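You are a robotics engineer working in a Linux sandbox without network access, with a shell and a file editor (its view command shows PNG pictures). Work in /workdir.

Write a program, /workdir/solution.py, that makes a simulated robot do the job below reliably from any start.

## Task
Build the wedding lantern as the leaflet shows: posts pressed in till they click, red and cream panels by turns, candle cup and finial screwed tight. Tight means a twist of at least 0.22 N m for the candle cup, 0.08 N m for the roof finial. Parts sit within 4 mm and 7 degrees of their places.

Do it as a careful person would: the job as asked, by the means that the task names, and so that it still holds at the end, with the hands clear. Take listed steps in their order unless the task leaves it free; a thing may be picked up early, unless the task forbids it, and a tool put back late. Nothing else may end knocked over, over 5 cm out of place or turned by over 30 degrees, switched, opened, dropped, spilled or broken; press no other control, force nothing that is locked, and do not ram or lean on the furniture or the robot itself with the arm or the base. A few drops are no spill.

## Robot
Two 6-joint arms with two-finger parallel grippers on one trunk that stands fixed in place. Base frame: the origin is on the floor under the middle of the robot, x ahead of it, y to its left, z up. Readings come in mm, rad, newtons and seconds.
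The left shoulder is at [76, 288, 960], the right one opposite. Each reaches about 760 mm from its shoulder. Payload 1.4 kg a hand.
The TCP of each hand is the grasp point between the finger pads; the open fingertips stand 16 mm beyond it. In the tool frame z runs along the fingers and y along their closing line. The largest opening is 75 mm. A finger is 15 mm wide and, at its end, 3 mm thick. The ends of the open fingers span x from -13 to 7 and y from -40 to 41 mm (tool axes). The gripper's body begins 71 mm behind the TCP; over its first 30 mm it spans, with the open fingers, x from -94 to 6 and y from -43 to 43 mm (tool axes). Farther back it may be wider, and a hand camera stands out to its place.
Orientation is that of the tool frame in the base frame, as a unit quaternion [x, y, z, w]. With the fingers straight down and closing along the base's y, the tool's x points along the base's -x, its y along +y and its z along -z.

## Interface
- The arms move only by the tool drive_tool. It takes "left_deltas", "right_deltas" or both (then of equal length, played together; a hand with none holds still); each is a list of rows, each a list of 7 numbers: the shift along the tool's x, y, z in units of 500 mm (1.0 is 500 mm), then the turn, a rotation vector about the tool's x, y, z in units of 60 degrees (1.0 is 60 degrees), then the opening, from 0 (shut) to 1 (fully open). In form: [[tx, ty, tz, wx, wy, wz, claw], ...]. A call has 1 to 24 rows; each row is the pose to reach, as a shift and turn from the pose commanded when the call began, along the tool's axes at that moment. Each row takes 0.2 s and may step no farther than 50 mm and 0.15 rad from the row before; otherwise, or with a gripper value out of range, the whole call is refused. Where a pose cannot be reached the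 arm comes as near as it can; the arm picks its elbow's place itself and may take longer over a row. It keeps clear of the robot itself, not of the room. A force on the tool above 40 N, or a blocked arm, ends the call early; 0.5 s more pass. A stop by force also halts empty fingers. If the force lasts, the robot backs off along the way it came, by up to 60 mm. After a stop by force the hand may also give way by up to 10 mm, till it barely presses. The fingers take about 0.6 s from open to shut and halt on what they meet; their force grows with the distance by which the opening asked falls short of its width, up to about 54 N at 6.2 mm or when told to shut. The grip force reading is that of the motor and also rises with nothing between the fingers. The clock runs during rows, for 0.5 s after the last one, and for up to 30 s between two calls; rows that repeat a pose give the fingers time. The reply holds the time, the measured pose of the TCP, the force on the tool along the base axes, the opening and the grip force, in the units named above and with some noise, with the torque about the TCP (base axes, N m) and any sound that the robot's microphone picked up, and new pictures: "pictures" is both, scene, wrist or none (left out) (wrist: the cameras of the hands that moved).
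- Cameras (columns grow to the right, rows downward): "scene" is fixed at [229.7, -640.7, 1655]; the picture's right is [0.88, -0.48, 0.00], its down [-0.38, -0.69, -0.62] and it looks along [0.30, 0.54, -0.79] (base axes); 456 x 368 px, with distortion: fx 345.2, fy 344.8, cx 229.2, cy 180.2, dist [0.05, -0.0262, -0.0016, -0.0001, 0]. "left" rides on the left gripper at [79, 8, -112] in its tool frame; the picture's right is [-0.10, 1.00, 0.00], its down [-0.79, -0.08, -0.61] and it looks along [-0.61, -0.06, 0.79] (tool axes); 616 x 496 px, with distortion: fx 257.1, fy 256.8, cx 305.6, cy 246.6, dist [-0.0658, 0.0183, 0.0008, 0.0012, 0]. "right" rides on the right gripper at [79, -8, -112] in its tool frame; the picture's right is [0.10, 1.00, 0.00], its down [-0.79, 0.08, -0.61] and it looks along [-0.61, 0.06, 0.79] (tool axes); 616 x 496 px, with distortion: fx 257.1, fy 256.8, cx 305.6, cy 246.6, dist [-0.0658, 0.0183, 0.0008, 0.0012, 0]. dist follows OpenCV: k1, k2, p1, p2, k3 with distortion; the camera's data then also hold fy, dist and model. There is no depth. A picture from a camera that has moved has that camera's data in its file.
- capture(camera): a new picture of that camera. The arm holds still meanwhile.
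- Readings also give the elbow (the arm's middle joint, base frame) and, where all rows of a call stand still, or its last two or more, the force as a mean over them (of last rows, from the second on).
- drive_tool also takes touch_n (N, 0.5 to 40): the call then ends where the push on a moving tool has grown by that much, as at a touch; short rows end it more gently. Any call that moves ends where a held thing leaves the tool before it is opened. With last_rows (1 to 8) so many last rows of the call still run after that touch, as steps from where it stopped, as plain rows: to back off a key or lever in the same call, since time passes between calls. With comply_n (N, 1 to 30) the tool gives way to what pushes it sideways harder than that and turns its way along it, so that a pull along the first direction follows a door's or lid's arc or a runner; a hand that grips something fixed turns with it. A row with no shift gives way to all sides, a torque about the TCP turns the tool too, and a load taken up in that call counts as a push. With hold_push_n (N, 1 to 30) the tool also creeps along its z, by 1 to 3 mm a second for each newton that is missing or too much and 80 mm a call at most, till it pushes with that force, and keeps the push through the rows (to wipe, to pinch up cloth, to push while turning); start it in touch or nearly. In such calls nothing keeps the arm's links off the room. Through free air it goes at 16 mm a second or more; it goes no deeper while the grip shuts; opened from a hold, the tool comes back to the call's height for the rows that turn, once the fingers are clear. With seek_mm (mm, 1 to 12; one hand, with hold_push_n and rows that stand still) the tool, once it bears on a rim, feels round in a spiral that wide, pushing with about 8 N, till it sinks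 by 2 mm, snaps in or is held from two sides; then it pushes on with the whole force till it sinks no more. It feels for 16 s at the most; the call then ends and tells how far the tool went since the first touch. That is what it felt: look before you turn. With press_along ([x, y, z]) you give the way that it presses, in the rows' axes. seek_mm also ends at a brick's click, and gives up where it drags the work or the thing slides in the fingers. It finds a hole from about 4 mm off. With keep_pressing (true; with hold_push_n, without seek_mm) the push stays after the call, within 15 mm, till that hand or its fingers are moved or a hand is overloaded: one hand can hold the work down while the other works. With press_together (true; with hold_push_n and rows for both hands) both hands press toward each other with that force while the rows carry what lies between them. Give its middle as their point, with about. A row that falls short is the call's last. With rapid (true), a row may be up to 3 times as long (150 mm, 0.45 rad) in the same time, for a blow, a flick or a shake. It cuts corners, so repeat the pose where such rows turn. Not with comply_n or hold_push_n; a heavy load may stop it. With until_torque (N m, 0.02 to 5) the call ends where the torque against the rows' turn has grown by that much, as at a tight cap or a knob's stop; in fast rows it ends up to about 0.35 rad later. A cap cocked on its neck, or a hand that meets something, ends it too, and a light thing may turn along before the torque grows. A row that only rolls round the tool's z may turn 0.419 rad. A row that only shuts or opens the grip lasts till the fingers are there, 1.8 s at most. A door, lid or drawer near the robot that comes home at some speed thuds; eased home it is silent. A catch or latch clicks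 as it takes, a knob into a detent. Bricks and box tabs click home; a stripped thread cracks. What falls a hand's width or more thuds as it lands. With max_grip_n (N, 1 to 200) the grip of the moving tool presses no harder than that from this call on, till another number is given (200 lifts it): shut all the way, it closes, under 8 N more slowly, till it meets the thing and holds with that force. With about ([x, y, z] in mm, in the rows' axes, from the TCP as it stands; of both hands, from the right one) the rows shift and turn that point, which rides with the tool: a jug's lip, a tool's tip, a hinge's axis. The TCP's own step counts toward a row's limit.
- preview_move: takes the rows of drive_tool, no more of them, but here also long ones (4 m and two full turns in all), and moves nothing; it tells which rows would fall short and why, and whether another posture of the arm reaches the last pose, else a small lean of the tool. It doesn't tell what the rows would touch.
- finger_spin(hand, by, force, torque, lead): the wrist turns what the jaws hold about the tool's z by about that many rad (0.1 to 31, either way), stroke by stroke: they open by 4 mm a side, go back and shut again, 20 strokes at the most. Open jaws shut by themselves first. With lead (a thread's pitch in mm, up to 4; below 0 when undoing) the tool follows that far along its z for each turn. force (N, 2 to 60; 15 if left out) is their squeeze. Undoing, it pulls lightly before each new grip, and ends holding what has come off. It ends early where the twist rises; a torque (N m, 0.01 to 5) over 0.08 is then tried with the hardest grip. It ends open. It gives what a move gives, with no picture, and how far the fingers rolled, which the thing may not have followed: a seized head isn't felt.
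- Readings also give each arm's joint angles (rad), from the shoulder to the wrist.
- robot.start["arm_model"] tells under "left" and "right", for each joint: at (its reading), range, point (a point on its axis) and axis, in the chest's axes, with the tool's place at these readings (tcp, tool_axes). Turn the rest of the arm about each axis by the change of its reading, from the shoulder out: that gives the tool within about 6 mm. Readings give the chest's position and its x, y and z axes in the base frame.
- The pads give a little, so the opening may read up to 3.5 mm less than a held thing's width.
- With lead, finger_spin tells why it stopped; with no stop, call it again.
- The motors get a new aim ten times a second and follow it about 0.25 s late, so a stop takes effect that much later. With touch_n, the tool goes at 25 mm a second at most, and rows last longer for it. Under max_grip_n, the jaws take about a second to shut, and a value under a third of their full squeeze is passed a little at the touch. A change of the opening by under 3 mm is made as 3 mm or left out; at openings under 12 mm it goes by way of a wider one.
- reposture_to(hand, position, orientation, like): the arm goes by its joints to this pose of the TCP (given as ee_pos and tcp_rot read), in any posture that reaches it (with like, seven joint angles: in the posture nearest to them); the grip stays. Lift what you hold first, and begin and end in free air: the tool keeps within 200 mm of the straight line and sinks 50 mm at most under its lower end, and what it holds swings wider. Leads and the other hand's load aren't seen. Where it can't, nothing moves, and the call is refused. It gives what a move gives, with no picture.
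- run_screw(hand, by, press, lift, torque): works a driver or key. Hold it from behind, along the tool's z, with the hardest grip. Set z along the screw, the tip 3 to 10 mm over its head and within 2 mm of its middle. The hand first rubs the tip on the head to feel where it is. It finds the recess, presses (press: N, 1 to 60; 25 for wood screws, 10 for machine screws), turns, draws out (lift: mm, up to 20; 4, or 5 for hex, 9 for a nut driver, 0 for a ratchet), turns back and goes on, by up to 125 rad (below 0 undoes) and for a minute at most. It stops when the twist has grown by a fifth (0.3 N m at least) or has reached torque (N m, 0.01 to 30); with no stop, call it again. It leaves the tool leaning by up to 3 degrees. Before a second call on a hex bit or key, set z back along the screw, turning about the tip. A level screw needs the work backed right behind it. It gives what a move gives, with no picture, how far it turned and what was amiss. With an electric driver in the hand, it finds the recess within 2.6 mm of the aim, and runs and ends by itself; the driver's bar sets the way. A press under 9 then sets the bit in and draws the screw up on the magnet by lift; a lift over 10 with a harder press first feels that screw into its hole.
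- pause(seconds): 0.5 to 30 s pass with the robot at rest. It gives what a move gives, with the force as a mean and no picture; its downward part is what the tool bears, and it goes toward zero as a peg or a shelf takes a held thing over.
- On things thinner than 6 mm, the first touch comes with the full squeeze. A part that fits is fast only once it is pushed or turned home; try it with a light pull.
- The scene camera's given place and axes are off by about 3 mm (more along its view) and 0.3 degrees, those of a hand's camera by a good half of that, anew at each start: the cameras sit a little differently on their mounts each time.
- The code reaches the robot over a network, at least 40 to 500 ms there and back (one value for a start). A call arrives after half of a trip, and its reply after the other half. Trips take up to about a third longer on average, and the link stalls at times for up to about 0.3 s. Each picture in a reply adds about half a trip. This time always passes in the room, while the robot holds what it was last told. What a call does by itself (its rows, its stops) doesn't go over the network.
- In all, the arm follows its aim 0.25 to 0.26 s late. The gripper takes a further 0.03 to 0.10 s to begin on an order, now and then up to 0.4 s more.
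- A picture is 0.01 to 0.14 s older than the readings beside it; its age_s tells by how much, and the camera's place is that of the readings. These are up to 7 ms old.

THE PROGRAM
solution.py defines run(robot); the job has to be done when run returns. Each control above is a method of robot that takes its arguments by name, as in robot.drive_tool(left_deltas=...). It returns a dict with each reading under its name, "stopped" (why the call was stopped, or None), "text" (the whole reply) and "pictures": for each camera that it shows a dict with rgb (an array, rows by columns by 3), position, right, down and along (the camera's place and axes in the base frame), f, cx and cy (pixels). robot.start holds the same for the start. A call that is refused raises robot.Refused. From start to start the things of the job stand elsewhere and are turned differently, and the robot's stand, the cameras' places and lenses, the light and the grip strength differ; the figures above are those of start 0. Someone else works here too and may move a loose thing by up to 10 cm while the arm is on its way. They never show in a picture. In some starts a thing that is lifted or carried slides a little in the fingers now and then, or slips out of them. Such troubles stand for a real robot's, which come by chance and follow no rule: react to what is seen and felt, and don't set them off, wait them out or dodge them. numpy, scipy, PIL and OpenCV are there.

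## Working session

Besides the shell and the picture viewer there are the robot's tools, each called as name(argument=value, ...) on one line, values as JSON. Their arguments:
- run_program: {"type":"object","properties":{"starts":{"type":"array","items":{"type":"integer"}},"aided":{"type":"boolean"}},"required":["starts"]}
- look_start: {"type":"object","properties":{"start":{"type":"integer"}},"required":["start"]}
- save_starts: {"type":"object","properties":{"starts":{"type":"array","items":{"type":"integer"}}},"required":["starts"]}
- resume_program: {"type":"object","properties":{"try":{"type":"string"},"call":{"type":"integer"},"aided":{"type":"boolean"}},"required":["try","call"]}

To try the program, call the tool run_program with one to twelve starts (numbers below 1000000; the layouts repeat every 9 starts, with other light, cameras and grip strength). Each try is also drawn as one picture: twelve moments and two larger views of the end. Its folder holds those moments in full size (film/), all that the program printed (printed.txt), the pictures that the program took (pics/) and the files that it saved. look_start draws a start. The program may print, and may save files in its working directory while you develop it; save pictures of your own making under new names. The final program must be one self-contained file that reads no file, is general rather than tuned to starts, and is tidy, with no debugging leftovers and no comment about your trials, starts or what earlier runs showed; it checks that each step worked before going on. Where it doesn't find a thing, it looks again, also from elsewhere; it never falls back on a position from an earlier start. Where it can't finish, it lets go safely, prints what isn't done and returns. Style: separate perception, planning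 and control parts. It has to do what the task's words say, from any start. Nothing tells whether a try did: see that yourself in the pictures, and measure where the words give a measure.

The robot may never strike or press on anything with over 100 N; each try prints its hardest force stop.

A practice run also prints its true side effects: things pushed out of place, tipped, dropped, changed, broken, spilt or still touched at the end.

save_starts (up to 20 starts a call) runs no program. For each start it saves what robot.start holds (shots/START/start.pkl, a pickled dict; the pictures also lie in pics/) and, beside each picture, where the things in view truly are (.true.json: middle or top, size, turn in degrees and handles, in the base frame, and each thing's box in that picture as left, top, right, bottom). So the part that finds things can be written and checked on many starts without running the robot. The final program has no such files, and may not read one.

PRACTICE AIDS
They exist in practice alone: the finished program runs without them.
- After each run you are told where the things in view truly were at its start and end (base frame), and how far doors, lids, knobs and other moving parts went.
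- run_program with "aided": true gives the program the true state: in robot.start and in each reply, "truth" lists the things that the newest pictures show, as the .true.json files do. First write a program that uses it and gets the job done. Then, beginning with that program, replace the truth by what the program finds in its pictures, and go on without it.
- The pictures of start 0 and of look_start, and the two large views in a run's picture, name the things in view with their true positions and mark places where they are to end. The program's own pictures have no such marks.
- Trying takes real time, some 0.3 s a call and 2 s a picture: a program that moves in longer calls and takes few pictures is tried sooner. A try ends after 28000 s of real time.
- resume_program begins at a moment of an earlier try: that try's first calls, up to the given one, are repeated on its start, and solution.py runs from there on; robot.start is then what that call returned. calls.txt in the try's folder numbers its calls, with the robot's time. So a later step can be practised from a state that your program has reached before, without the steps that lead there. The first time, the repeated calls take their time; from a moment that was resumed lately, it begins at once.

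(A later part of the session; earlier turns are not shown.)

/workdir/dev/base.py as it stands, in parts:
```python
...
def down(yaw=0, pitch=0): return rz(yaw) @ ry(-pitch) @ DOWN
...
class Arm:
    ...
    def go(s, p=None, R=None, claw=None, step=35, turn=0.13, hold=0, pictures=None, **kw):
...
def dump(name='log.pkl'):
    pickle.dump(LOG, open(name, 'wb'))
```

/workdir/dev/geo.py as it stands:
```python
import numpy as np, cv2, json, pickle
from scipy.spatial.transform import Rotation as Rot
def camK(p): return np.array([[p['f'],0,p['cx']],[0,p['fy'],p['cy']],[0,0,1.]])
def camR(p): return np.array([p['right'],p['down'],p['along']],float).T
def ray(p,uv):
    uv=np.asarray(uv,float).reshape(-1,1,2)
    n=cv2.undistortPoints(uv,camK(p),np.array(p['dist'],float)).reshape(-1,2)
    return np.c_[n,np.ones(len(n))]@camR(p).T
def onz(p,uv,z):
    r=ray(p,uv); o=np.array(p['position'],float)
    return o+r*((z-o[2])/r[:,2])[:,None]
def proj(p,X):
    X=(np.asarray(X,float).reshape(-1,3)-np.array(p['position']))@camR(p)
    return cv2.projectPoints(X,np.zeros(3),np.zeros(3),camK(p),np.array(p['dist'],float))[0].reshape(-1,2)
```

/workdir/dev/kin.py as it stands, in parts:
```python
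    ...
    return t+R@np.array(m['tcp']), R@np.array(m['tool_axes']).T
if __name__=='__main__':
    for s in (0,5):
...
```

View /workdir/view/a.png

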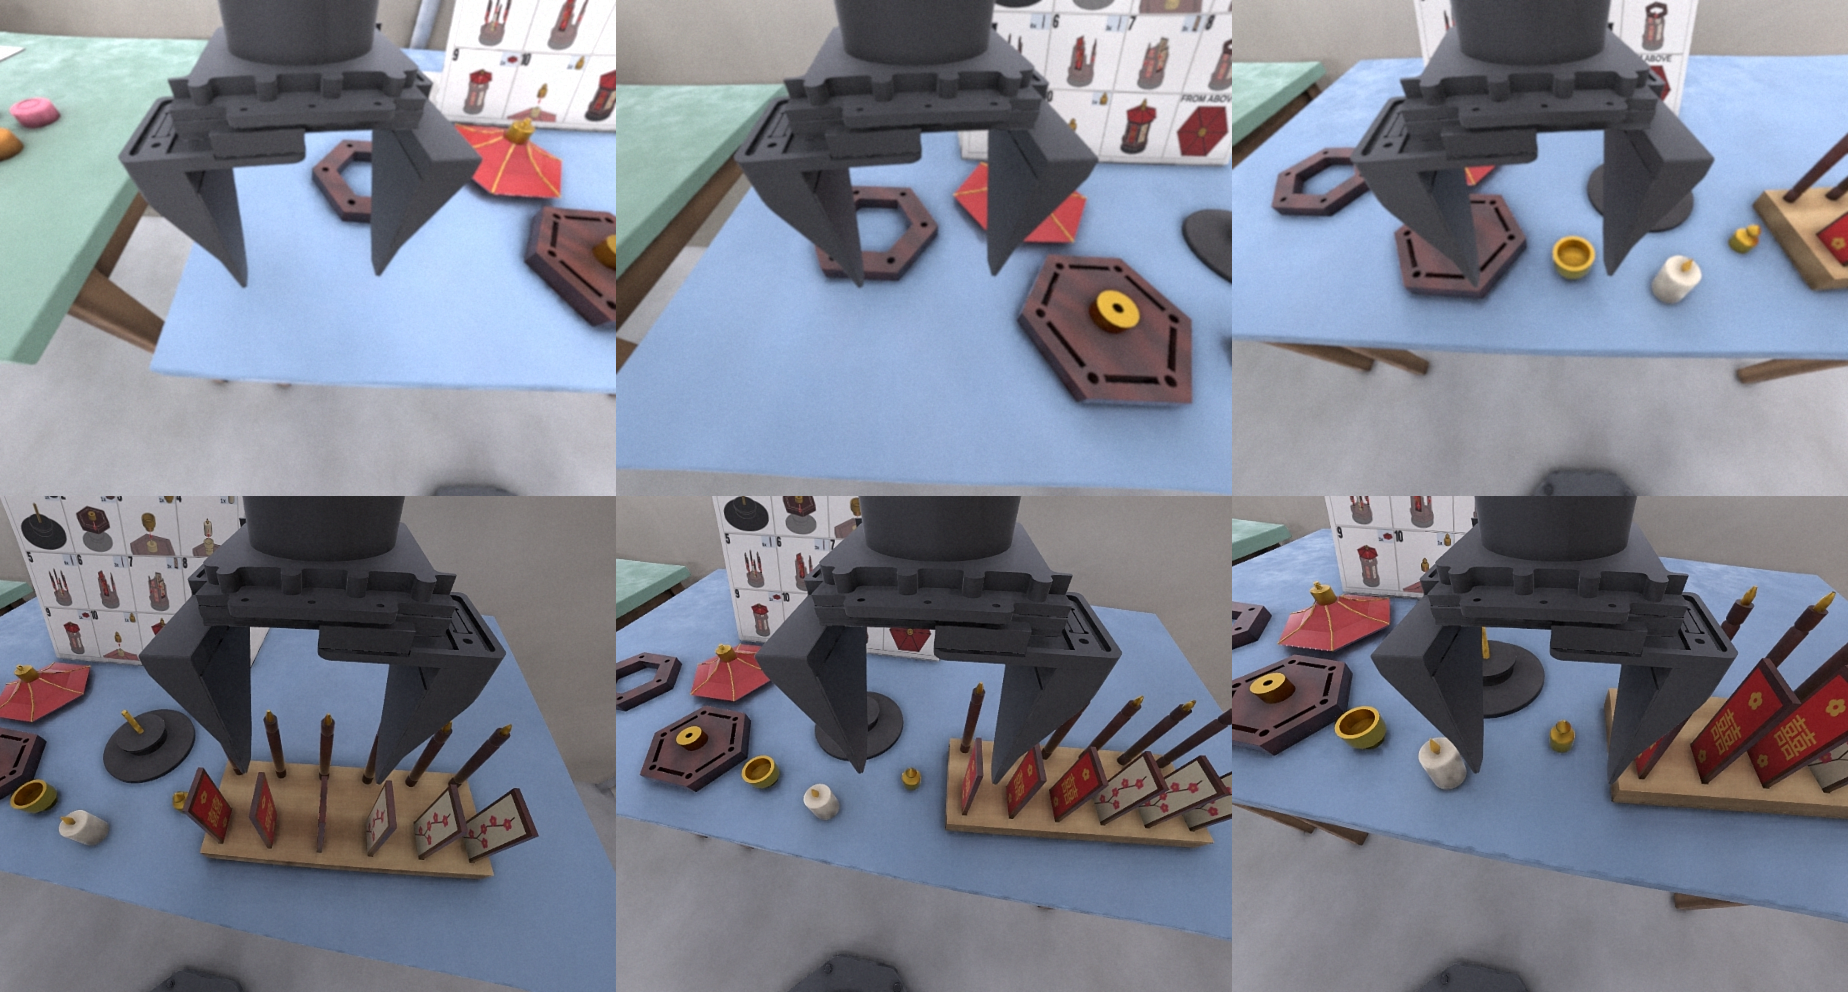

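```bash
cd /workdir; cat > dev/ik.py <<'E'
import numpy as np
from scipy.spatial.transform import Rotation as Rot
SH = {'left': np.array([60., 300, 960]), 'right': np.array([60., -300, 960])}
SG = {'left': -1, 'right': 1}
LO = np.array([-2.583, -1.536, 0.035, -1.536, 0.035, -2.059]); HI = np.array([3.019, 2.059, 3.054, 1.536, 3.107, 2.059])
def Rz(a): c, s = np.cos(a), np.sin(a); return np.array([[c, -s, 0], [s, c, 0], [0, 0, 1]])
def Ry(a): c, s = np.cos(a), np.sin(a); return np.array([[c, 0, s], [0, 1, 0], [-s, 0, c]])
def Rx(a): c, s = np.cos(a), np.sin(a); return np.array([[1, 0, 0], [0, c, -s], [0, s, c]])
T0 = np.array([[0., 0, 1], [0, 1, 0], [-1, 0, 0]])
def fk(side, q, pts=False):
    g = SG[side]
    R = Rz(g * q[0]); p = SH[side] + R @ [20, 0, 0]; P = [p]
    R = R @ Ry(q[1]); p = p + R @ [0, 0, 264]; P.append(p)
    R = R @ Ry(q[2] - np.pi / 2); p = p + R @ [245, 0, 60]; P.append(p)
    R = R @ Ry(q[3]); p = p + R @ [74, 0, 0]; P.append(p)
    R = R @ Rz(-g * (q[4] - np.pi / 2)) @ Rx(g * q[5])
    p = p + R @ [166.3, 0, -44]
    return (p, R @ T0, P) if pts else (p, R @ T0)
def ik(side, p, R):
    g = SG[side]
    W = p - R @ [44, 0, 166.3] - SH[side]
    az = np.arctan2(W[1], W[0])
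    M = Rz(-az) @ R @ T0.T
    phi = np.arctan2(-M[2, 0], M[0, 0]); lat = np.arcsin(np.clip(M[1, 0], -1, 1))
    N = (Ry(phi) @ Rz(lat)).T @ M
    roll = np.arctan2(N[2, 1], N[1, 1])
    r = np.hypot(W[0], W[1]) - 20 - 74 * np.cos(phi); h = W[2] + 74 * np.sin(phi)
    L2 = np.hypot(245, 60); d = np.hypot(r, h)
    c = (d * d - 264 ** 2 - L2 ** 2) / (2 * 264 * L2)
    if abs(c) > 1: return None
    e = np.arccos(c)
    q2 = np.arctan2(r, h) - np.arctan2(L2 * np.sin(e), 264 + L2 * np.cos(e))
    q3 = e + np.arctan2(60, 245)
    return np.array([g * az, q2, q3, phi - q2 - q3 + np.pi / 2, np.pi / 2 - g * lat, g * roll])
def margin(side, p, R):
    q = ik(side, np.array(p, float), R)
    if q is None: return -9
    return min((q - LO).min(), (HI - q).min(), (q[2] - 0.24) / 2)
E
cd dev; cat > t.py <<'E'
from ik import *
from base import *
from geo import onz
import pickle, json
log=pickle.load(open('../runs/002_start0/log.pkl','rb'))
for e in log[::4]:
    r=e['reply']; sd=e['side']
    q=np.delete(r[sd+'_joint angles'],2)
    p,R=fk(sd,q)
    print(p-r[sd+'_ee_pos'],np.degrees(Rot.from_matrix(R@Rot.from_quat(r[sd+'_tcp_rot']).as_matrix().T).as_rotvec()), ik(sd,p,R)-q)
print('max r for yaw 0')
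for z in (750,780,800,850,900,950,980,1000,1020,1050):
    out=[]
    for pitch in (0,10,20,30,45,60,75,90):
        ok=[r for r in range(150,900,5) if margin('right',[60+r,-300,z],down(0,pitch))>0.03]
        out.append((ok[0],ok[-1]) if ok else None)
    print(z,out)
for yaw in (60,90,110):
  print('max r for yaw',yaw)
  for z in (750,800,850,900,950,980,1000,1020,1050):
    out=[]
    for pitch in (0,10,20,30,45,60,75,90):
        ok=[r for r in range(150,900,5) if margin('right',[60+r,-300,z],down(yaw,pitch))>0.03]
        out.append((ok[0],ok[-1]) if ok else None)
    print(z,out)
E
python3 t.py; cd ..; python3 -c "
import cv2, numpy as np
ims=[cv2.imread(f'shots/{s}/pics/000_scene.png') for s in range(9,18)]
rows=[np.hstack(ims[i*3:i*3+3]) for i in range(3)]
cv2.imwrite('view/scenes.png',np.vstack(rows))"
```

```text
[-0.31 -0.29 -0.29] [ 0.05  0.05 -0.11] [ 0. -0.  0. -0.  0.  0.]
[0.11 0.24 0.16] [-0.01 -0.04 -0.02] [-0.  0. -0.  0.  0. -0.]
[0.22 0.06 0.5 ] [-0.1  -0.05 -0.01] [ 0. -0.  0. -0.  0. -0.]
[0.19 0.15 0.09] [ 0.02 -0.05 -0.  ] [-0.  0. -0. -0.  0.  0.]
[-0.06 -0.06  0.34] [-0.04 -0.08  0.  ] [ 0. -0.  0. -0.  0.  0.]
[-0.19  0.1   0.06] [0.06 0.03 0.  ] [-0. -0.  0.  0.  0. -0.]
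max r for yaw 0
750 [(150, 490), (150, 530), (150, 575), (195, 615), (255, 670), (330, 715), (475, 745), (590, 745)]
780 [(150, 485), (150, 530), (150, 570), (180, 615), (250, 670), (300, 720), (450, 750), (580, 755)]
800 [(150, 485), (150, 525), (150, 570), (165, 610), (245, 670), (300, 720), (430, 750), (570, 760)]
850 [(150, 470), (150, 515), (150, 555), (150, 600), (180, 665), (290, 715), (350, 755), (535, 770)]
900 [(150, 450), (150, 500), (150, 540), (150, 585), (150, 655), (185, 710), (325, 750), (475, 775)]
950 [(150, 410), (150, 470), (150, 520), (150, 565), (150, 635), (160, 700), (220, 745), (350, 775)]
980 [(150, 375), (150, 450), (150, 505), (150, 550), (150, 625), (150, 690), (210, 740), (330, 770)]
1000 [(150, 340), (150, 430), (150, 490), (150, 540), (150, 615), (150, 680), (195, 735), (300, 765)]
1020 [(165, 285), (150, 400), (150, 475), (150, 525), (150, 600), (150, 670), (185, 725), (235, 765)]
1050 [None, (165, 345), (150, 445), (150, 505), (150, 580), (150, 655), (160, 715), (225, 755)]
max r for yaw 60
750 [(150, 510), (150, 530), (150, 555), (150, 570), (150, 600), (175, 620), (245, 645), (485, 645)]
800 [(150, 505), (150, 525), (150, 545), (150, 565), (150, 595), (175, 620), (245, 650), (460, 660)]
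850 [(150, 490), (150, 515), (150, 535), (150, 555), (150, 585), (175, 615), (245, 650), (425, 670)]
900 [(150, 470), (150, 495), (150, 520), (150, 540), (150, 575), (175, 605), (245, 645), (375, 675)]
950 [(150, 430), (150, 465), (150, 495), (150, 520), (150, 555), (175, 590), (245, 630), (375, 670)]
980 [(150, 395), (150, 435), (150, 470), (150, 500), (150, 540), (185, 575), (245, 625), (375, 670)]
1000 [(150, 360), (150, 410), (150, 450), (150, 485), (160, 525), (195, 565), (245, 615), (375, 665)]
1020 [(180, 305), (150, 375), (150, 425), (150, 465), (180, 515), (210, 555), (255, 610), (375, 665)]
1050 [None, None, (200, 360), (190, 420), (205, 485), (235, 535), (270, 595), (375, 655)]
max r for yaw 90
750 [(150, 530), (150, 530), (150, 530), (150, 525), (250, 515), None, None, None]
800 [(150, 525), (150, 525), (150, 525), (150, 520), (250, 510), None, None, None]
850 [(150, 515), (150, 515), (150, 510), (150, 505), (250, 490), None, None, None]
900 [(150, 490), (150, 490), (150, 485), (150, 480), (250, 455), None, None, None]
950 [(150, 450), (150, 450), (150, 445), (150, 435), (250, 390), None, None, None]
980 [(150, 415), (150, 410), (150, 405), (175, 385), None, None, None, None]
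1000 [(150, 380), (155, 375), (180, 365), (235, 325), None, None, None, None]
1020 [(205, 325), (215, 315), None, None, None, None, None, None]
1050 [None, None, None, None, None, None, None, None]
max r for yaw 110
750 [(150, 545), (150, 535), (170, 515), None, None, None, None, None]
800 [(150, 540), (150, 525), (170, 510), None, None, None, None, None]
850 [(150, 530), (150, 510), (170, 485), None, None, None, None, None]
900 [(150, 505), (150, 480), (170, 450), None, None, None, None, None]
950 [(150, 465), (150, 435), (170, 390), None, None, None, None, None]
980 [(150, 430), (150, 390), (200, 320), None, None, None, None, None]
1000 [(160, 395), (200, 340), None, None, None, None, None, None]
1020 [(220, 340), None, None, None, None, None, None, None]
1050 [None, None, None, None, None, None, None, None]
```

View /workdir/view/scenes.png

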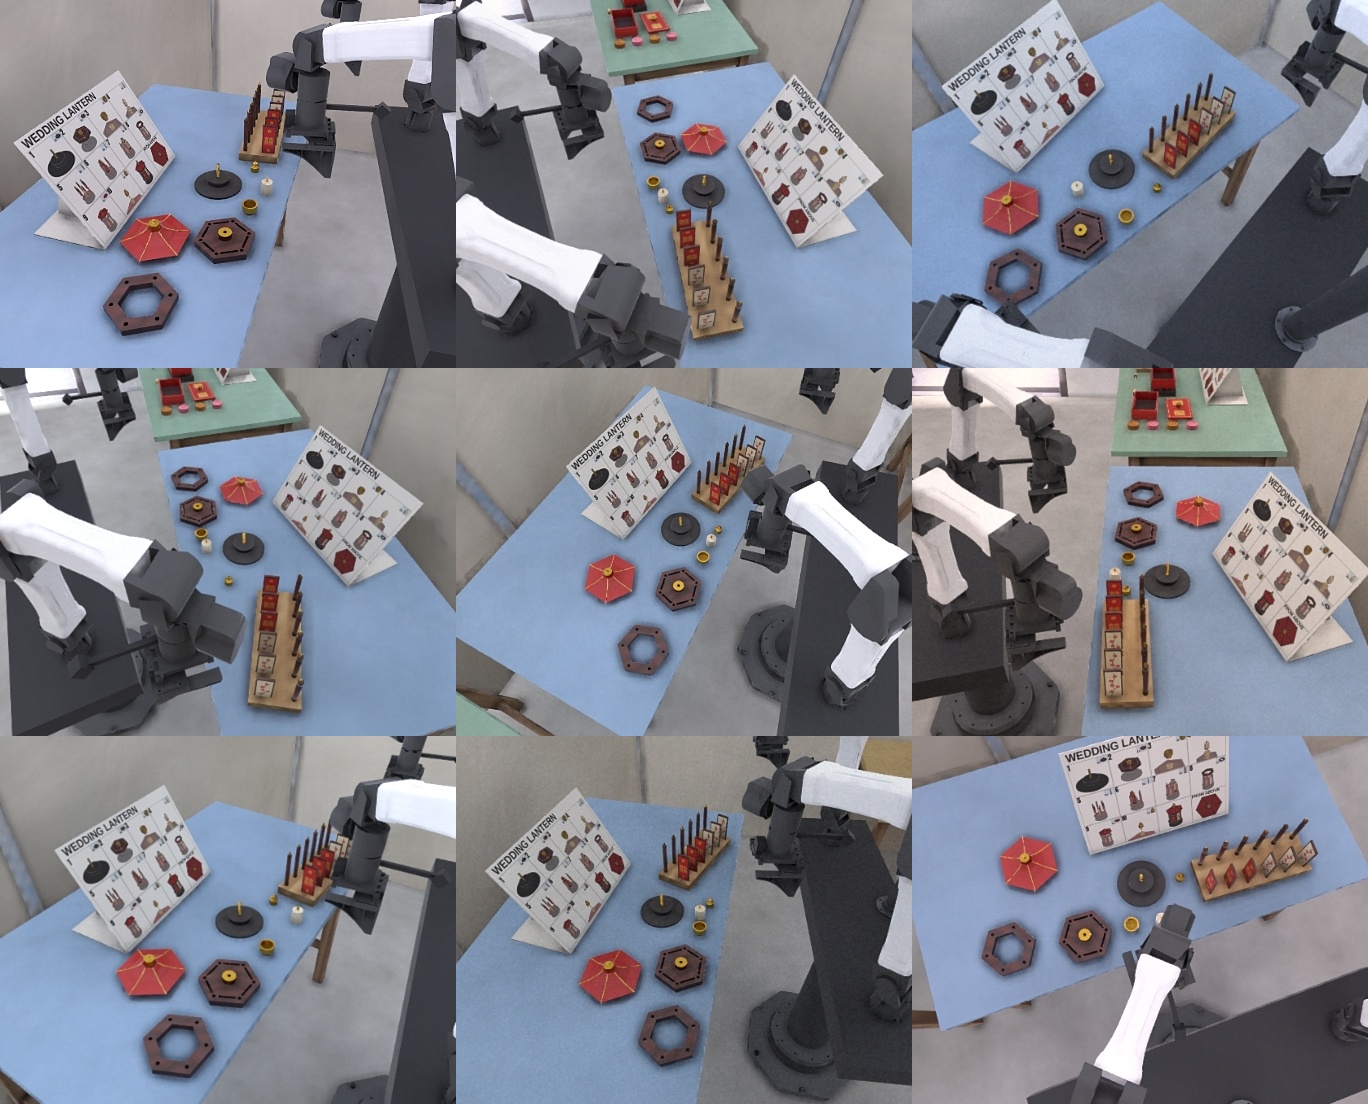

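```bash
cd /workdir; cat > dev/e2.py <<'E'
def rad(side, p, pitch, dyaw=0):
    a = np.degrees(np.arctan2(p[1] - SH[side][1], p[0] - SH[side][0]))
    return down(a + dyaw, pitch)
def G(A, p, pitch, dyaw=0, **kw):
    R = rad(A.side, p, pitch, dyaw)
    for k in np.linspace(0, 1, 11):
        Q = A.R @ Rot.from_rotvec(Rot.from_matrix(A.R.T @ R).as_rotvec() * k).as_matrix()
        m = margin(A.side, A.p + (np.array(p) - A.p) * k, Q)
        if m < 0.02:
            print('UNREACH', p, pitch, k, m); return
    return A.go(p, R, **kw)
def run(robot):
    L = Arm(robot, 'left'); Rr = Arm(robot, 'right')
    G(L, [350, 250, 980], 20)
    G(L, [600, 250, 980], 50)
    for p, pt in (([780, 170, 1040], 80), ([790, 170, 960], 80), ([770, 170, 900], 75), ([770, 70, 1040], 80), ([770, 70, 960], 80), ([750, 70, 890], 75)):
        G(L, p, pt, pictures='wrist')
    G(L, [600, 200, 950], 50)
    for p, pt, dy in (([680, 180, 850], 45, 0), ([640, 200, 830], 60, 0), ([640, 361, 820], 35, 0), ([661, 361, 800], 30, 0), ([600, 361, 800], 45, 0),
                  ([540, 300, 850], 20, 0), ([533, 154, 820], 15, 0), ([520, 154, 800], 15, 30), ([540, 154, 830], 15, -30), ([480, 170, 830], 40, 0), ([493, 36, 820], 20, 0), ([480, 46, 790], 30, 0), ([450, 46, 790], 45, 0)):
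        G(L, p, pt, dy, pictures='wrist')
    G(L, [400, 100, 900], 20)
    G(L, [350, 300, 950], 20)
    G(Rr, [400, -400, 1000], 30)
    G(Rr, [600, -250, 1000], 60)
    for p, pt in (([770, -110, 1040], 80), ([780, -110, 960], 80), ([750, -110, 880], 75), ([750, -30, 1040], 80), ([750, -30, 960], 80), ([740, -30, 880], 75)):
        G(Rr, p, pt, pictures='wrist')
    G(Rr, [600, -100, 950], 50)
    for p, pt, dy in (([598, -70, 850], 35, 0), ([598, -70, 830], 35, 30), ([598, -70, 830], 35, -20), ([560, -70, 830], 45, 0), ([560, 100, 850], 50, 0), ([540, 140, 810], 50, 0), ([490, 30, 830], 30, 0), ([485, 30, 795], 30, 0),
            ([460, -56, 850], 20, 0), ([450, -56, 825], 20, 0), ([480, -130, 825], 10, 0), ([490, -140, 800], 10, -15), ([490, -140, 920], 30, 0), ([548, -226, 920], 30, 0), ([548, -280, 905], 30, 0), ([460, -250, 920], 20, 0), ([400, -250, 900], 40, 0), ([400, -300, 900], 40, 30)):
        G(Rr, p, pt, dy, pictures='wrist')
    G(Rr, [500, -120, 950], 35)
    G(Rr, [580, -70, 900], 35)
    print('small steps')
    for d in [(1, 0, 0)] * 6 + [(-1, 0, 0)] * 8 + [(0, 1, 0)] * 6 + [(0, -1, 0)] * 8 + [(0, 0, 1)] * 6 + [(0, 0, -1)] * 8:
        Rr.go(Rr.p + d)
    dump()
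E
cat dev/ik.py dev/base.py dev/e2.py > solution.py
```

```text
(no output)
```

run_program(starts=[0], aided=true)

```text
start 0: the program ran to its end; ended at 106 s after 93 calls; force stops 0; side effects: none; picture: runs/003_start0/film.png
truly, at the start (base frame, mm): lantern deck middle [533.0, 154.0, 756.0], turned -98.0 degrees; battery candle middle [460.0, -56.0, 768.0], turned -119.0 degrees; wedding panel middle [477.0, -225.0, 803.0], turned -90.0 degrees; blossom panel middle [476.0, -387.0, 803.0], turned -90.0 degrees; wedding panel middle [477.0, -279.0, 803.0], turned -90.0 degrees; blossom panel middle [476.0, -441.0, 803.0], turned -90.0 degrees; wedding panel middle [476.0, -333.0, 803.0], turned -90.0 degrees; blossom panel middle [475.0, -495.0, 803.0], turned -90.0 degrees; lantern crown middle [661.0, 361.0, 748.0], turned -98.0 degrees; lantern roof middle [696.0, 180.0, 772.0], turned -96.0 degrees; candle cup middle [493.0, 36.0, 754.0], turned -108.0 degrees; lantern post middle [548.0, -226.0, 818.0], turned -90.0 degrees; lantern post middle [548.0, -280.0, 818.0], turned -90.0 degrees; lantern post middle [547.0, -334.0, 818.0], turned -90.0 degrees; lantern post middle [547.0, -388.0, 818.0], turned -90.0 degrees; lantern post middle [547.0, -442.0, 818.0], turned -90.0 degrees
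truly, at the end (base frame, mm): lantern deck middle [533.0, 154.0, 756.0], turned -98.0 degrees; battery candle middle [460.0, -56.0, 768.0], turned -119.0 degrees; wedding panel middle [477.0, -225.0, 803.0], turned -90.0 degrees; blossom panel middle [476.0, -387.0, 803.0], turned -90.0 degrees; wedding panel middle [477.0, -279.0, 803.0], turned -90.0 degrees; blossom panel middle [476.0, -441.0, 803.0], turned -90.0 degrees; wedding panel middle [476.0, -333.0, 803.0], turned -90.0 degrees; blossom panel middle [475.0, -495.0, 803.0], turned -90.0 degrees; lantern crown middle [661.0, 361.0, 748.0], turned -98.0 degrees; lantern roof middle [678.0, 81.0, 772.0], turned -97.0 degrees; candle cup middle [493.0, 36.0, 754.0], turned -108.0 degrees; lantern post middle [548.0, -226.0, 818.0], turned -90.0 degrees; lantern post middle [548.0, -280.0, 818.0], turned -90.0 degrees; lantern post middle [547.0, -334.0, 818.0], turned -90.0 degrees; lantern post middle [547.0, -388.0, 818.0], turned -90.0 degrees; lantern post middle [547.0, -442.0, 818.0], turned -90.0 degrees
 -0.13  0.46] F [-3.2, -1.8, -1.0] w 75.0 None
right t 89.1 cmd [578. -64. 900.] err [-0.4  0.6  0.8] [ 0.04 -0.23  0.35] F [1.0, 0.2, 0.0] w 75.0 None
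right t 89.9 cmd [578. -65. 900.] err [-0.2  1.2  0.8] [ 0.04 -0.23  0.35] F [-1.0, -1.6, -0.1] w 75.0 None
right t 90.7 cmd [578. -66. 900.] err [-0.8  0.6 -0.7] [0.02 0.02 0.23] F [-6.0, -1.8, -1.6] w 75.0 None
right t 91.5 cmd [578. -67. 900.] err [-1.1 -0.1 -1.5] [-0.13  0.22  0.21] F [4.8, 1.7, 0.5] w 75.0 None
right t 92.2 cmd [578. -68. 900.] err [-1.3  0.3 -1.4] [-0.13  0.22  0.21] F [5.7, 3.1, 0.9] w 75.0 None
right t 93.0 cmd [578. -69. 900.] err [-1.3  1.2 -1.7] [-0.13  0.22  0.21] F [3.9, 1.3, -0.4] w 75.0 None
right t 93.8 cmd [578. -70. 900.] err [-1.4  0.4 -2.3] [-0.1   0.26  0.08] F [-2.4, -0.9, -1.2] w 75.0 None
right t 94.5 cmd [578. -71. 900.] err [-1.1 -0.3 -1.5] [-0.08  0.15  0.07] F [-6.7, -2.1, -1.3] w 75.0 None
right t 95.3 cmd [578. -72. 900.] err [-0.8  0.8 -0.9] [-0.15  0.1  -0.04] F [-1.5, -0.8, -0.5] w 75.0 None
right t 96.1 cmd [578. -72. 901.] err [-1.2  0.2 -1.5] [-0.15  0.13 -0.07] F [8.5, 3.2, 1.0] w 75.0 None
right t 96.8 cmd [578. -72. 902.] err [-0.2  0.4  0.1] [ 0.01 -0.09 -0.02] F [-1.3, -0.5, -2.9] w 75.0 None
right t 97.6 cmd [578. -72. 903.] err [ 0.3  0.7 -0.1] [ 0.01 -0.09 -0.02] F [-3.4, -2.0, -0.1] w 75.0 None
right t 98.4 cmd [578. -72. 904.] err [ 0.4  0.  -0.9] [ 0.03 -0.2  -0.03] F [-0.5, -0.1, 0.1] w 75.0 None
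right t 99.2 cmd [578. -72. 905.] err [ 0.1  0.8 -0.8] [ 0.01 -0.09 -0.02] F [-2.7, -0.4, -0.8] w 75.0 None
right t 99.9 cmd [578. -72. 906.] err [0.8 0.6 0.2] [ 0.03 -0.2  -0.03] F [-3.9, -1.5, -0.6] w 75.0 None
right t 100.7 cmd [578. -72. 905.] err [-0.8 -0.1 -1.5] [-0.15  0.13 -0.07] F [2.2, 0.9, 1.5] w 75.0 None
right t 101.5 cmd [578. -72. 904.] err [-1.3 -0.4 -1.7] [-0.21  0.23  0.05] F [3.1, 2.1, 0.2] w 75.0 None
right t 102.2 cmd [578. -72. 903.] err [-0.6 -0.2 -0.1] [-0.15  0.13 -0.07] F [-2.3, -0.4, -0.7] w 75.0 None
right t 103.0 cmd [578. -72. 902.] err [-1.3 -0.6 -1.4] [-0.21  0.23  0.05] F [3.6, 1.9, 1.3] w 75.0 None
right t 103.8 cmd [578. -72. 901.] err [-0.8 -0.6 -0.7] [-0.15  0.13 -0.07] F [-3.0, -1.3, -0.3] w 75.0 None
right t 104.5 cmd [578. -72. 900.] err [-0.4 -0.1 -0.3] [-0.12 -0.01 -0.05] F [2.4, 0.4, 1.7] w 75.0 None
right t 105.3 cmd [578. -72. 899.] err [-1.2 -0.2 -0.8] [-0.15  0.13 -0.07] F [3.4, 2.6, 0.1] w 75.0 None
right t 106.1 cmd [578. -72. 898.] err [-0.8  0.3  0.1] [-0.12 -0.01 -0.05] F [5.6, 3.0, 0.4] w 75.0 None
```

```bash
cd /workdir/runs/003_start0; head -75 printed.txt | cut -c1-130; ls pics/*.png | tr '\n' ' '; cat > /workdir/dev/sheet.py <<'E'
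import sys, cv2, numpy as np, glob, os
def sheet(files, cols=3, crop=None, scale=1, out='/workdir/view/a.png'):
    ims=[]
    for f in files:
        im=cv2.imread(f)
        if 'scene' not in f and 'film' not in f: im=im[::-1,::-1]
        if crop: im=im[crop[1]:crop[3],crop[0]:crop[2]]
        im=cv2.resize(im,None,fx=scale,fy=scale,interpolation=cv2.INTER_CUBIC if scale>1 else cv2.INTER_AREA).copy()
        cv2.putText(im,os.path.basename(f)[:-4],(3,14),0,0.5,(0,255,255),1)
        ims.append(im)
    h=max(i.shape[0] for i in ims); w=max(i.shape[1] for i in ims)
    ims=[np.pad(i,((0,h-i.shape[0]),(0,w-i.shape[1]),(0,0))) for i in ims]
    while len(ims)%cols: ims.append(np.zeros_like(ims[0]))
    cv2.imwrite(out,np.vstack([np.hstack(ims[i:i+cols]) for i in range(0,len(ims),cols)]))
if __name__=='__main__':
    import argparse
    a=argparse.ArgumentParser(); a.add_argument('run'); a.add_argument('n',nargs='+'); a.add_argument('-c',type=int,default=3); a.add_argument('-k',type=int,nargs=4); a.add_argument('-s',type=float,default=1); a.add_argument('-o',default='a')
    a=a.parse_args()
    d=glob.glob(f'/workdir/runs/{int(a.run):03d}_*')[0]
    fs=[]
    for n in a.n:
        if '_' in n: fs+=sorted(glob.glob(f'{d}/pics/{int(n.split("_")[0]):03d}_{n.split("_")[1]}*.png'))
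        else: fs+=[f for f in sorted(glob.glob(f'{d}/pics/{int(n):03d}_*.png')) if 'scene' not in f]
    sheet(fs,a.c,a.k,a.s,f'/workdir/view/{a.o}.png')
E
```

```text
left t 1.7 cmd [350. 250. 980.] err [-0.7  0.2  0.4] [0.09 0.24 0.13] F [3.7, -1.4, 1.2] w 75.0 None
left t 3.8 cmd [600. 250. 980.] err [-0.1  0.1  0.5] [ 0.16 -0.01 -0.2 ] F [4.1, -0.2, 0.8] w 75.0 None
left t 5.7 cmd [ 780.  170. 1040.] err [ 0.2  2.1 -0.1] [-0.17 -0.13  0.06] F [-9.9, 3.0, -1.9] w 75.0 None
left t 7.0 cmd [790. 170. 960.] err [-0.3  0.9 -0.7] [-0.11  0.35  0.09] F [-12.5, 2.2, 0.0] w 75.0 None
left t 8.0 cmd [770. 170. 900.] err [ 0.1  0.6 -4. ] [-0.03  0.18  0.07] F [8.6, -0.4, -2.1] w 75.0 None
UNREACH [770, 70, 1040] 80 0.9 -9
left t 9.4 cmd [770.  70. 960.] err [0.  0.9 1.5] [-0.02 -0.14  0.23] F [0.9, -0.6, -0.2] w 75.0 None
left t 10.6 cmd [750.  70. 890.] err [1.9 2.6 0.8] [-0.01 -0.02  0.29] F [9.3, -3.4, -0.8] w 75.0 None
left t 12.4 cmd [600. 200. 950.] err [ 0.5  1.5 -0.1] [-0.09 -0.14  0.07] F [7.4, -1.3, 0.6] w 75.0 None
left t 13.8 cmd [680. 180. 850.] err [-0.1  0.8  1.2] [ 0.01 -0.4   0.04] F [-8.2, 2.5, -0.2] w 75.0 None
left t 15.1 cmd [640. 200. 830.] err [-0.8 -0.3 -1.6] [0.11 0.43 0.02] F [2.0, -0.9, 0.6] w 75.0 None
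left t 16.7 cmd [640. 361. 820.] err [0.2 0.6 2.1] [-0.15 -0.21 -0.16] F [-6.3, -1.1, 0.1] w 75.0 None
left t 17.5 cmd [661. 361. 800.] err [0.5 1.6 1.1] [-0.03 -0.19  0.13] F [-9.0, -1.6, 0.2] w 75.0 None
left t 18.7 cmd [600. 361. 800.] err [2.1 0.3 1.6] [ 0.1  -0.22 -0.08] F [6.2, 1.0, -2.6] w 75.0 None
left t 20.1 cmd [540. 300. 850.] err [-0.4  0.9 -0.4] [-0.04 -0.15  0.23] F [-6.2, 0.5, 0.6] w 75.0 None
left t 21.8 cmd [533. 154. 820.] err [-0.6 -0.3  0.3] [-0.2  -0.2  -0.04] F [-7.7, 2.2, 0.4] w 75.0 None
left t 23.2 cmd [520. 154. 800.] err [-1.1  0.3 -1.6] [-0.    0.21 -0.23] F [3.5, -0.8, 0.7] w 75.0 None
left t 25.4 cmd [540. 154. 830.] err [ 0.5  0.5 -0.1] [ 0.19 -0.11  0.12] F [-7.6, 1.5, 0.4] w 75.0 None
left t 27.2 cmd [480. 170. 830.] err [-0.3  0.7 -0.6] [0.02 0.16 0.07] F [4.1, -1.2, -1.8] w 75.0 None
left t 28.6 cmd [493.  36. 820.] err [ 0.7 -0.1  0.6] [-0.17 -0.4   0.26] F [-5.5, 3.0, 1.1] w 75.0 None
left t 29.6 cmd [480.  46. 790.] err [ 0.3 -0.4 -0.7] [-0.03 -0.05  0.3 ] F [4.4, -2.9, -1.1] w 75.0 None
left t 30.9 cmd [450.  46. 790.] err [ 0.9 -0.1 -1.9] [ 0.11 -0.03  0.29] F [1.9, -0.4, -1.4] w 75.0 None
left t 32.3 cmd [400. 100. 900.] err [ 0.1 -1.3 -1.7] [0.02 0.31 0.08] F [1.1, -0.4, -2.3] w 75.0 None
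left t 34.2 cmd [350. 300. 950.] err [ 0.4 -0.4 -0.2] [0.07 0.08 0.25] F [3.3, -0.8, 1.2] w 75.0 None
right t 36.0 cmd [ 400. -400. 1000.] err [-1.2  0.8  0.7] [ 0.14 -0.11  0.24] F [-3.3, 0.8, -1.1] w 75.0 None
right t 38.2 cmd [ 600. -250. 1000.] err [-1.2 -1.   0.2] [-0.12  0.29 -0.06] F [-3.8, -0.2, 0.7] w 75.0 None
right t 40.1 cmd [ 770. -110. 1040.] err [-0.5 -1.1  1.4] [ 0.01 -0.26 -0.29] F [-8.2, -2.0, 0.3] w 75.0 None
right t 41.5 cmd [ 780. -110.  960.] err [-1.1 -0.5  1.5] [-0.01  0.06  0.06] F [-5.4, -0.9, 1.2] w 75.0 None
right t 42.7 cmd [ 750. -110.  880.] err [-1.6  0.1 -4.4] [-0.26  0.62  0.11] F [9.4, 2.4, -2.6] w 75.0 None
UNREACH [750, -30, 1040] 80 1.0 -9
right t 44.1 cmd [750. -30. 960.] err [-1.2  0.6  0.2] [ 0.   -0.09 -0.01] F [-10.0, -3.7, 0.7] w 75.0 None
right t 45.4 cmd [740. -30. 880.] err [-0.3 -0.8  0.9] [ 0.09 -0.17  0.05] F [-8.3, -2.3, 1.2] w 75.0 None
right t 47.2 cmd [ 600. -100.  950.] err [-0.9  0.6 -0.6] [-0.01 -0.01  0.14] F [-6.8, -1.8, -1.0] w 75.0 None
right t 48.3 cmd [598. -70. 850.] err [-0.9 -0.2 -0.1] [ 0.06 -0.41 -0.04] F [-6.9, -2.1, 0.2] w 75.0 None
right t 50.0 cmd [598. -70. 830.] err [0.1 0.1 1.1] [ 0.07 -0.46 -0.17] F [4.5, 1.0, 1.2] w 75.0 None
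right t 52.0 cmd [598. -70. 830.] err [0.1 0.2 0.8] [-0.09 -0.17  0.19] F [-2.0, -0.3, 1.2] w 75.0 None
right t 53.4 cmd [560. -70. 830.] err [-1.4 -0.2 -2.2] [-0.04  0.1  -0.21] F [5.9, 3.6, -1.6] w 75.0 None
right t 55.0 cmd [560. 100. 850.] err [-0.8  0.4  0.4] [ 0.18 -0.19 -0.22] F [-7.0, -4.9, 0.5] w 75.0 None
right t 56.0 cmd [540. 140. 810.] err [-0.5  0.1  0.5] [-0.2   0.09 -0.29] F [-5.6, -6.4, 2.0] w 75.0 None
right t 57.4 cmd [490.  30. 830.] err [-1.5  0.7 -0.9] [ 0.02 -0.09 -0.08] F [6.1, 4.6, -0.1] w 75.0 None
right t 58.4 cmd [485.  30. 795.] err [-0.4  0.   0.5] [ 0.06 -0.14  0.01] F [1.9, 0.3, 1.8] w 75.0 None
right t 59.8 cmd [460. -56. 850.] err [-0.5  0.1 -0.9] [-0.17  0.09  0.17] F [4.4, 2.5, 0.0] w 75.0 None
right t 60.6 cmd [450. -56. 825.] err [-0.7  0.2 -0.8] [-0.17  0.19  0.01] F [1.4, 0.8, 1.3] w 75.0 None
right t 61.8 cmd [ 480. -130.  825.] err [0.1 0.  0.6] [-0.04 -0.17 -0.06] F [-6.3, -2.3, -0.5] w 75.0 None
right t 63.0 cmd [ 490. -140.  800.] err [-0.4 -0.2  0.6] [ 0.11 -0.1   0.01] F [-4.7, -1.9, 0.7] w 75.0 None
right t 64.5 cmd [ 490. -140.  920.] err [-1.8 -1.6 -2.3] [-0.07  0.19 -0.26] F [2.2, 1.0, 1.1] w 75.0 None
right t 65.7 cmd [ 548. -226.  920.] err [-0.1 -0.4  0.4] [ 0.08 -0.35  0.06] F [-6.4, -0.5, -1.3] w 75.0 None
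right t 66.7 cmd [ 548. -280.  905.] err [-1.1  0.1  0.1] [-0.13  0.2   0.35] F [-3.5, -0.2, -0.2] w 75.0 None
right t 67.9 cmd [ 460. -250.  920.] err [ 0.4 -0.7 -0.2] [-0.21 -0.2   0.05] F [4.1, 1.0, 0.4] w 75.0 None
right t 69.1 cmd [ 400. -250.  900.] err [-0.7 -0.6 -0.7] [-0.1   0.25 -0.1 ] F [3.3, -0.4, 0.3] w 75.0 None
right t 70.3 cmd [ 400. -300.  900.] err [-0.3 -0.5  0.3] [-0.24 -0.27 -0.01] F [-3.4, 1.1, -1.0] w 75.0 None
right t 72.3 cmd [ 500. -120.  950.] err [-1.5  0.8 -0.7] [-0.11 -0.16  0.44] F [-5.6, -2.4, -2.0] w 75.0 None
right t 73.7 cmd [580. -70. 900.] err [ 0.1  0.3 -0.2] [-0.03 -0.1  -0.27] F [-6.6, -3.8, -1.6] w 75.0 None
small steps
right t 74.5 cmd [581. -70. 900.] err [ 0.2  0.3 -0.3] [-0.03 -0.1  -0.27] F [-8.4, -4.1, -2.6] w 75.0 None
right t 75.2 cmd [582. -70. 900.] err [-0.3  0.5 -0.1] [-0.09  0.   -0.16] F [-3.9, -2.6, -0.1] w 75.0 None
right t 76.0 cmd [583. -70. 900.] err [-0.6  0.3 -0.1] [-0.09  0.   -0.16] F [-8.4, -4.0, -0.9] w 75.0 None
right t 76.8 cmd [584. -70. 900.] err [-0.8 -0.2 -0.8] [-0.02  0.02 -0.02] F [8.1, 3.4, 1.5] w 75.0 None
right t 77.5 cmd [585. -70. 900.] err [-0.9  0.2  0.2] [ 0.01 -0.09 -0.02] F [-4.5, -1.0, -0.7] w 75.0 None
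right t 78.3 cmd [586. -70. 900.] err [-0.6  0.1  0.1] [ 0.14 -0.18  0.  ] F [-5.3, -1.6, -1.3] w 75.0 None
right t 79.1 cmd [585. -70. 900.] err [-0.7 -0.3 -1.1] [-0.12 -0.01 -0.05] F [3.4, 1.7, 0.1] w 75.0 None
right t 79.8 cmd [584. -70. 900.] err [-0.7  0.1 -1.4] [-0.18  0.09  0.06] F [4.8, 2.4, 0.8] w 75.0 None
right t 80.6 cmd [583. -70. 900.] err [-1.6 -0.8 -1.8] [-0.21  0.23  0.05] F [5.2, 2.8, 0.3] w 75.0 None
right t 81.4 cmd [582. -70. 900.] err [-0.6 -0.8 -2. ] [-0.21  0.23  0.05] F [3.9, 2.2, -0.4] w 75.0 None
right t 82.1 cmd [581. -70. 900.] err [-1.3 -0.5 -1.8] [-0.27  0.33  0.16] F [3.5, 2.1, 0.2] w 75.0 None
right t 82.9 cmd [580. -70. 900.] err [-1.6 -0.9 -2.1] [-0.13  0.22  0.21] F [-1.4, -0.2, -0.2] w 75.0 None
right t 83.7 cmd [579. -70. 900.] err [-0.7 -0.4 -1.8] [-0.13  0.22  0.21] F [-0.3, 0.1, -1.2] w 75.0 None
right t 84.5 cmd [578. -70. 900.] err [-0.9 -0.4 -1.2] [-0.14  0.1   0.31] F [3.6, 0.7, 0.9] w 75.0 None
right t 85.2 cmd [578. -69. 900.] err [-1.  -1.2 -1.4] [-0.14  0.1   0.31] F [-0.3, -0.9, -0.5] w 75.0 None
right t 86.0 cmd [578. -68. 900.] err [-0.8 -0.2 -0.6] [-0.01  0.02  0.34] F [2.2, 0.9, 1.2] w 75.0 None
right t 86.8 cmd [578. -67. 900.] err [-0.5 -0.2  0.6] [ 0.02 -0.12  0.35] F [-3.7, -2.1, -1.2] w 75.0 None
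right t 87.5 cmd [578. -66. 900.] err [0.5 0.2 0.6] [ 0.04 -0.23  0.35] F [-4.7, -2.0, -1.0] w 75.0 None
right t 88.3 cmd [578. -65. 900.] err [-0.2  0.2  0.5] [-0.01 -0.13  0.46] F [-3.2, -1.8, -1.0] w 75.0 None
right t 89.1 cmd [578. -64. 900.] err [-0.4  0.6  0.8] [ 0.04 -0.23  0.35] F [1.0, 0.2, 0.0] w 75.0 None
right t 89.9 cmd [578. -65. 900.] err [-0.2  1.2  0.8] [ 0.04 -0.23  0.35] F [-1.0, -1.6, -0.1] w 75.0 None
pics/000_left.png pics/000_right.png pics/000_scene.png pics/003_left.png pics/005_left.png pics/006_left.png pics/007_left.png pics/008_left.png pics/011_left.png pics/012_left.png pics/013_left.png pics/014_left.png pics/016_left.png pics/017_left.png pics/018_left.png pics/019_left.png pics/021_left.png pics/022_left.png pics/023_left.png pics/025_left.png pics/026_left.png pics/032_right.png pics/034_right.png pics/035_right.png pics/036_right.png pics/037_right.png pics/040_right.png pics/041_right.png pics/042_right.png pics/044_right.png pics/045_right.png pics/046_right.png pics/047_right.png pics/049_right.png pics/050_right.png pics/051_right.png pics/052_right.png pics/053_right.png pics/055_right.png pics/056_right.png pics/057_right.png pics/058_right.png pics/059_right.png pics/061_right.png 
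```

```bash
cd /workdir; python3 dev/sheet.py 3 5 6 8 32 34 37 -k 0 160 616 496 -s 1.5 -c 2
```

```text
(no output)
```

View /workdir/view/a.png

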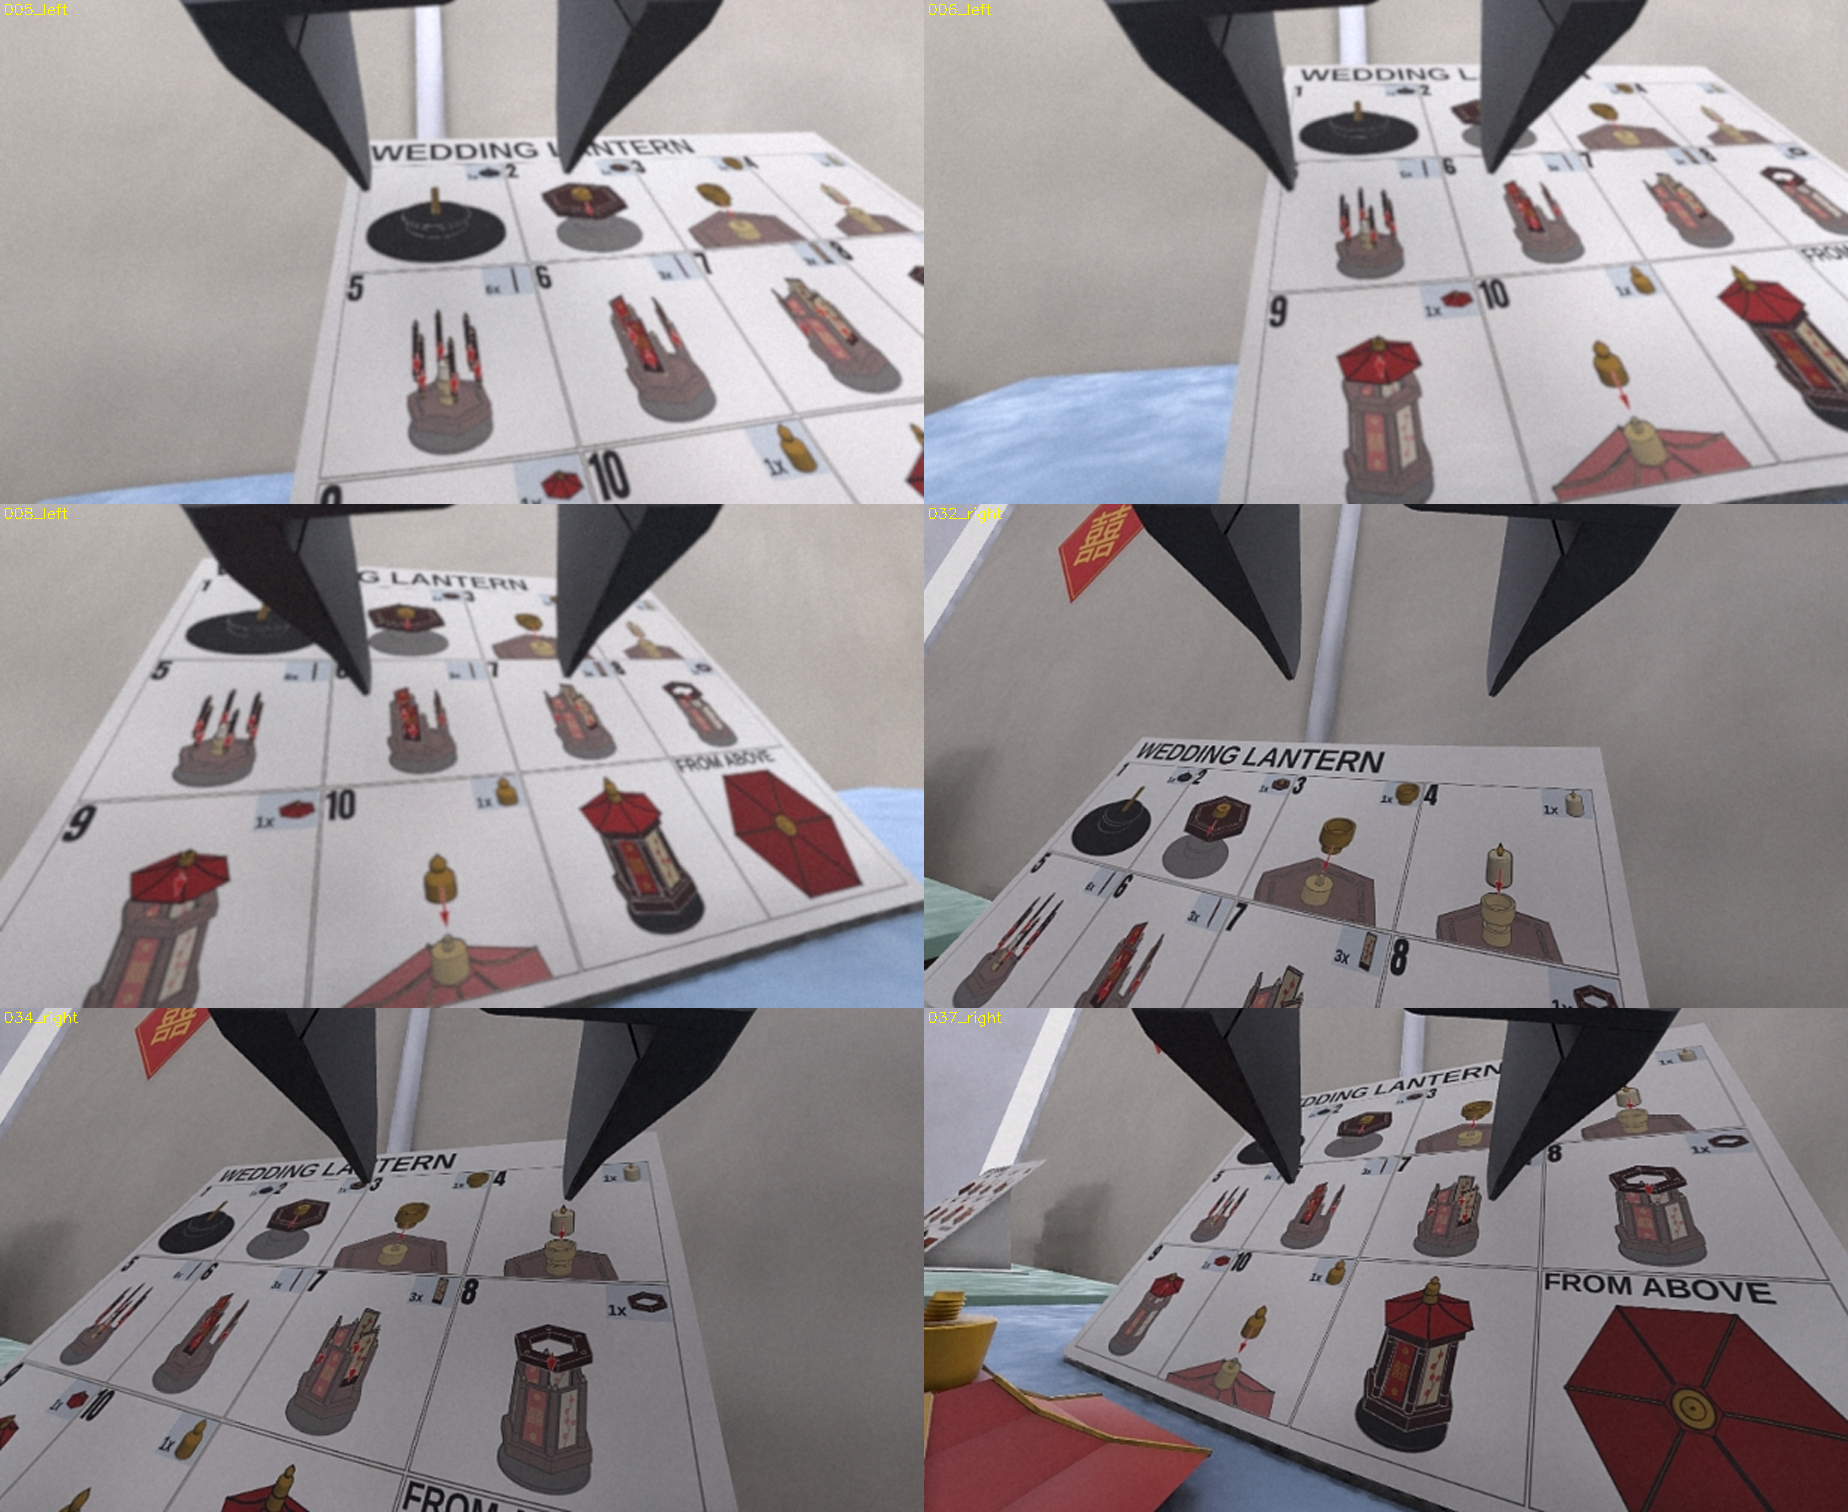

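```bash
cd /workdir; python3 dev/sheet.py 3 11 14 17 41 44 46 49 53 56 -k 130 110 490 400 -s 1.7 -c 3
```

```text
(no output)
```

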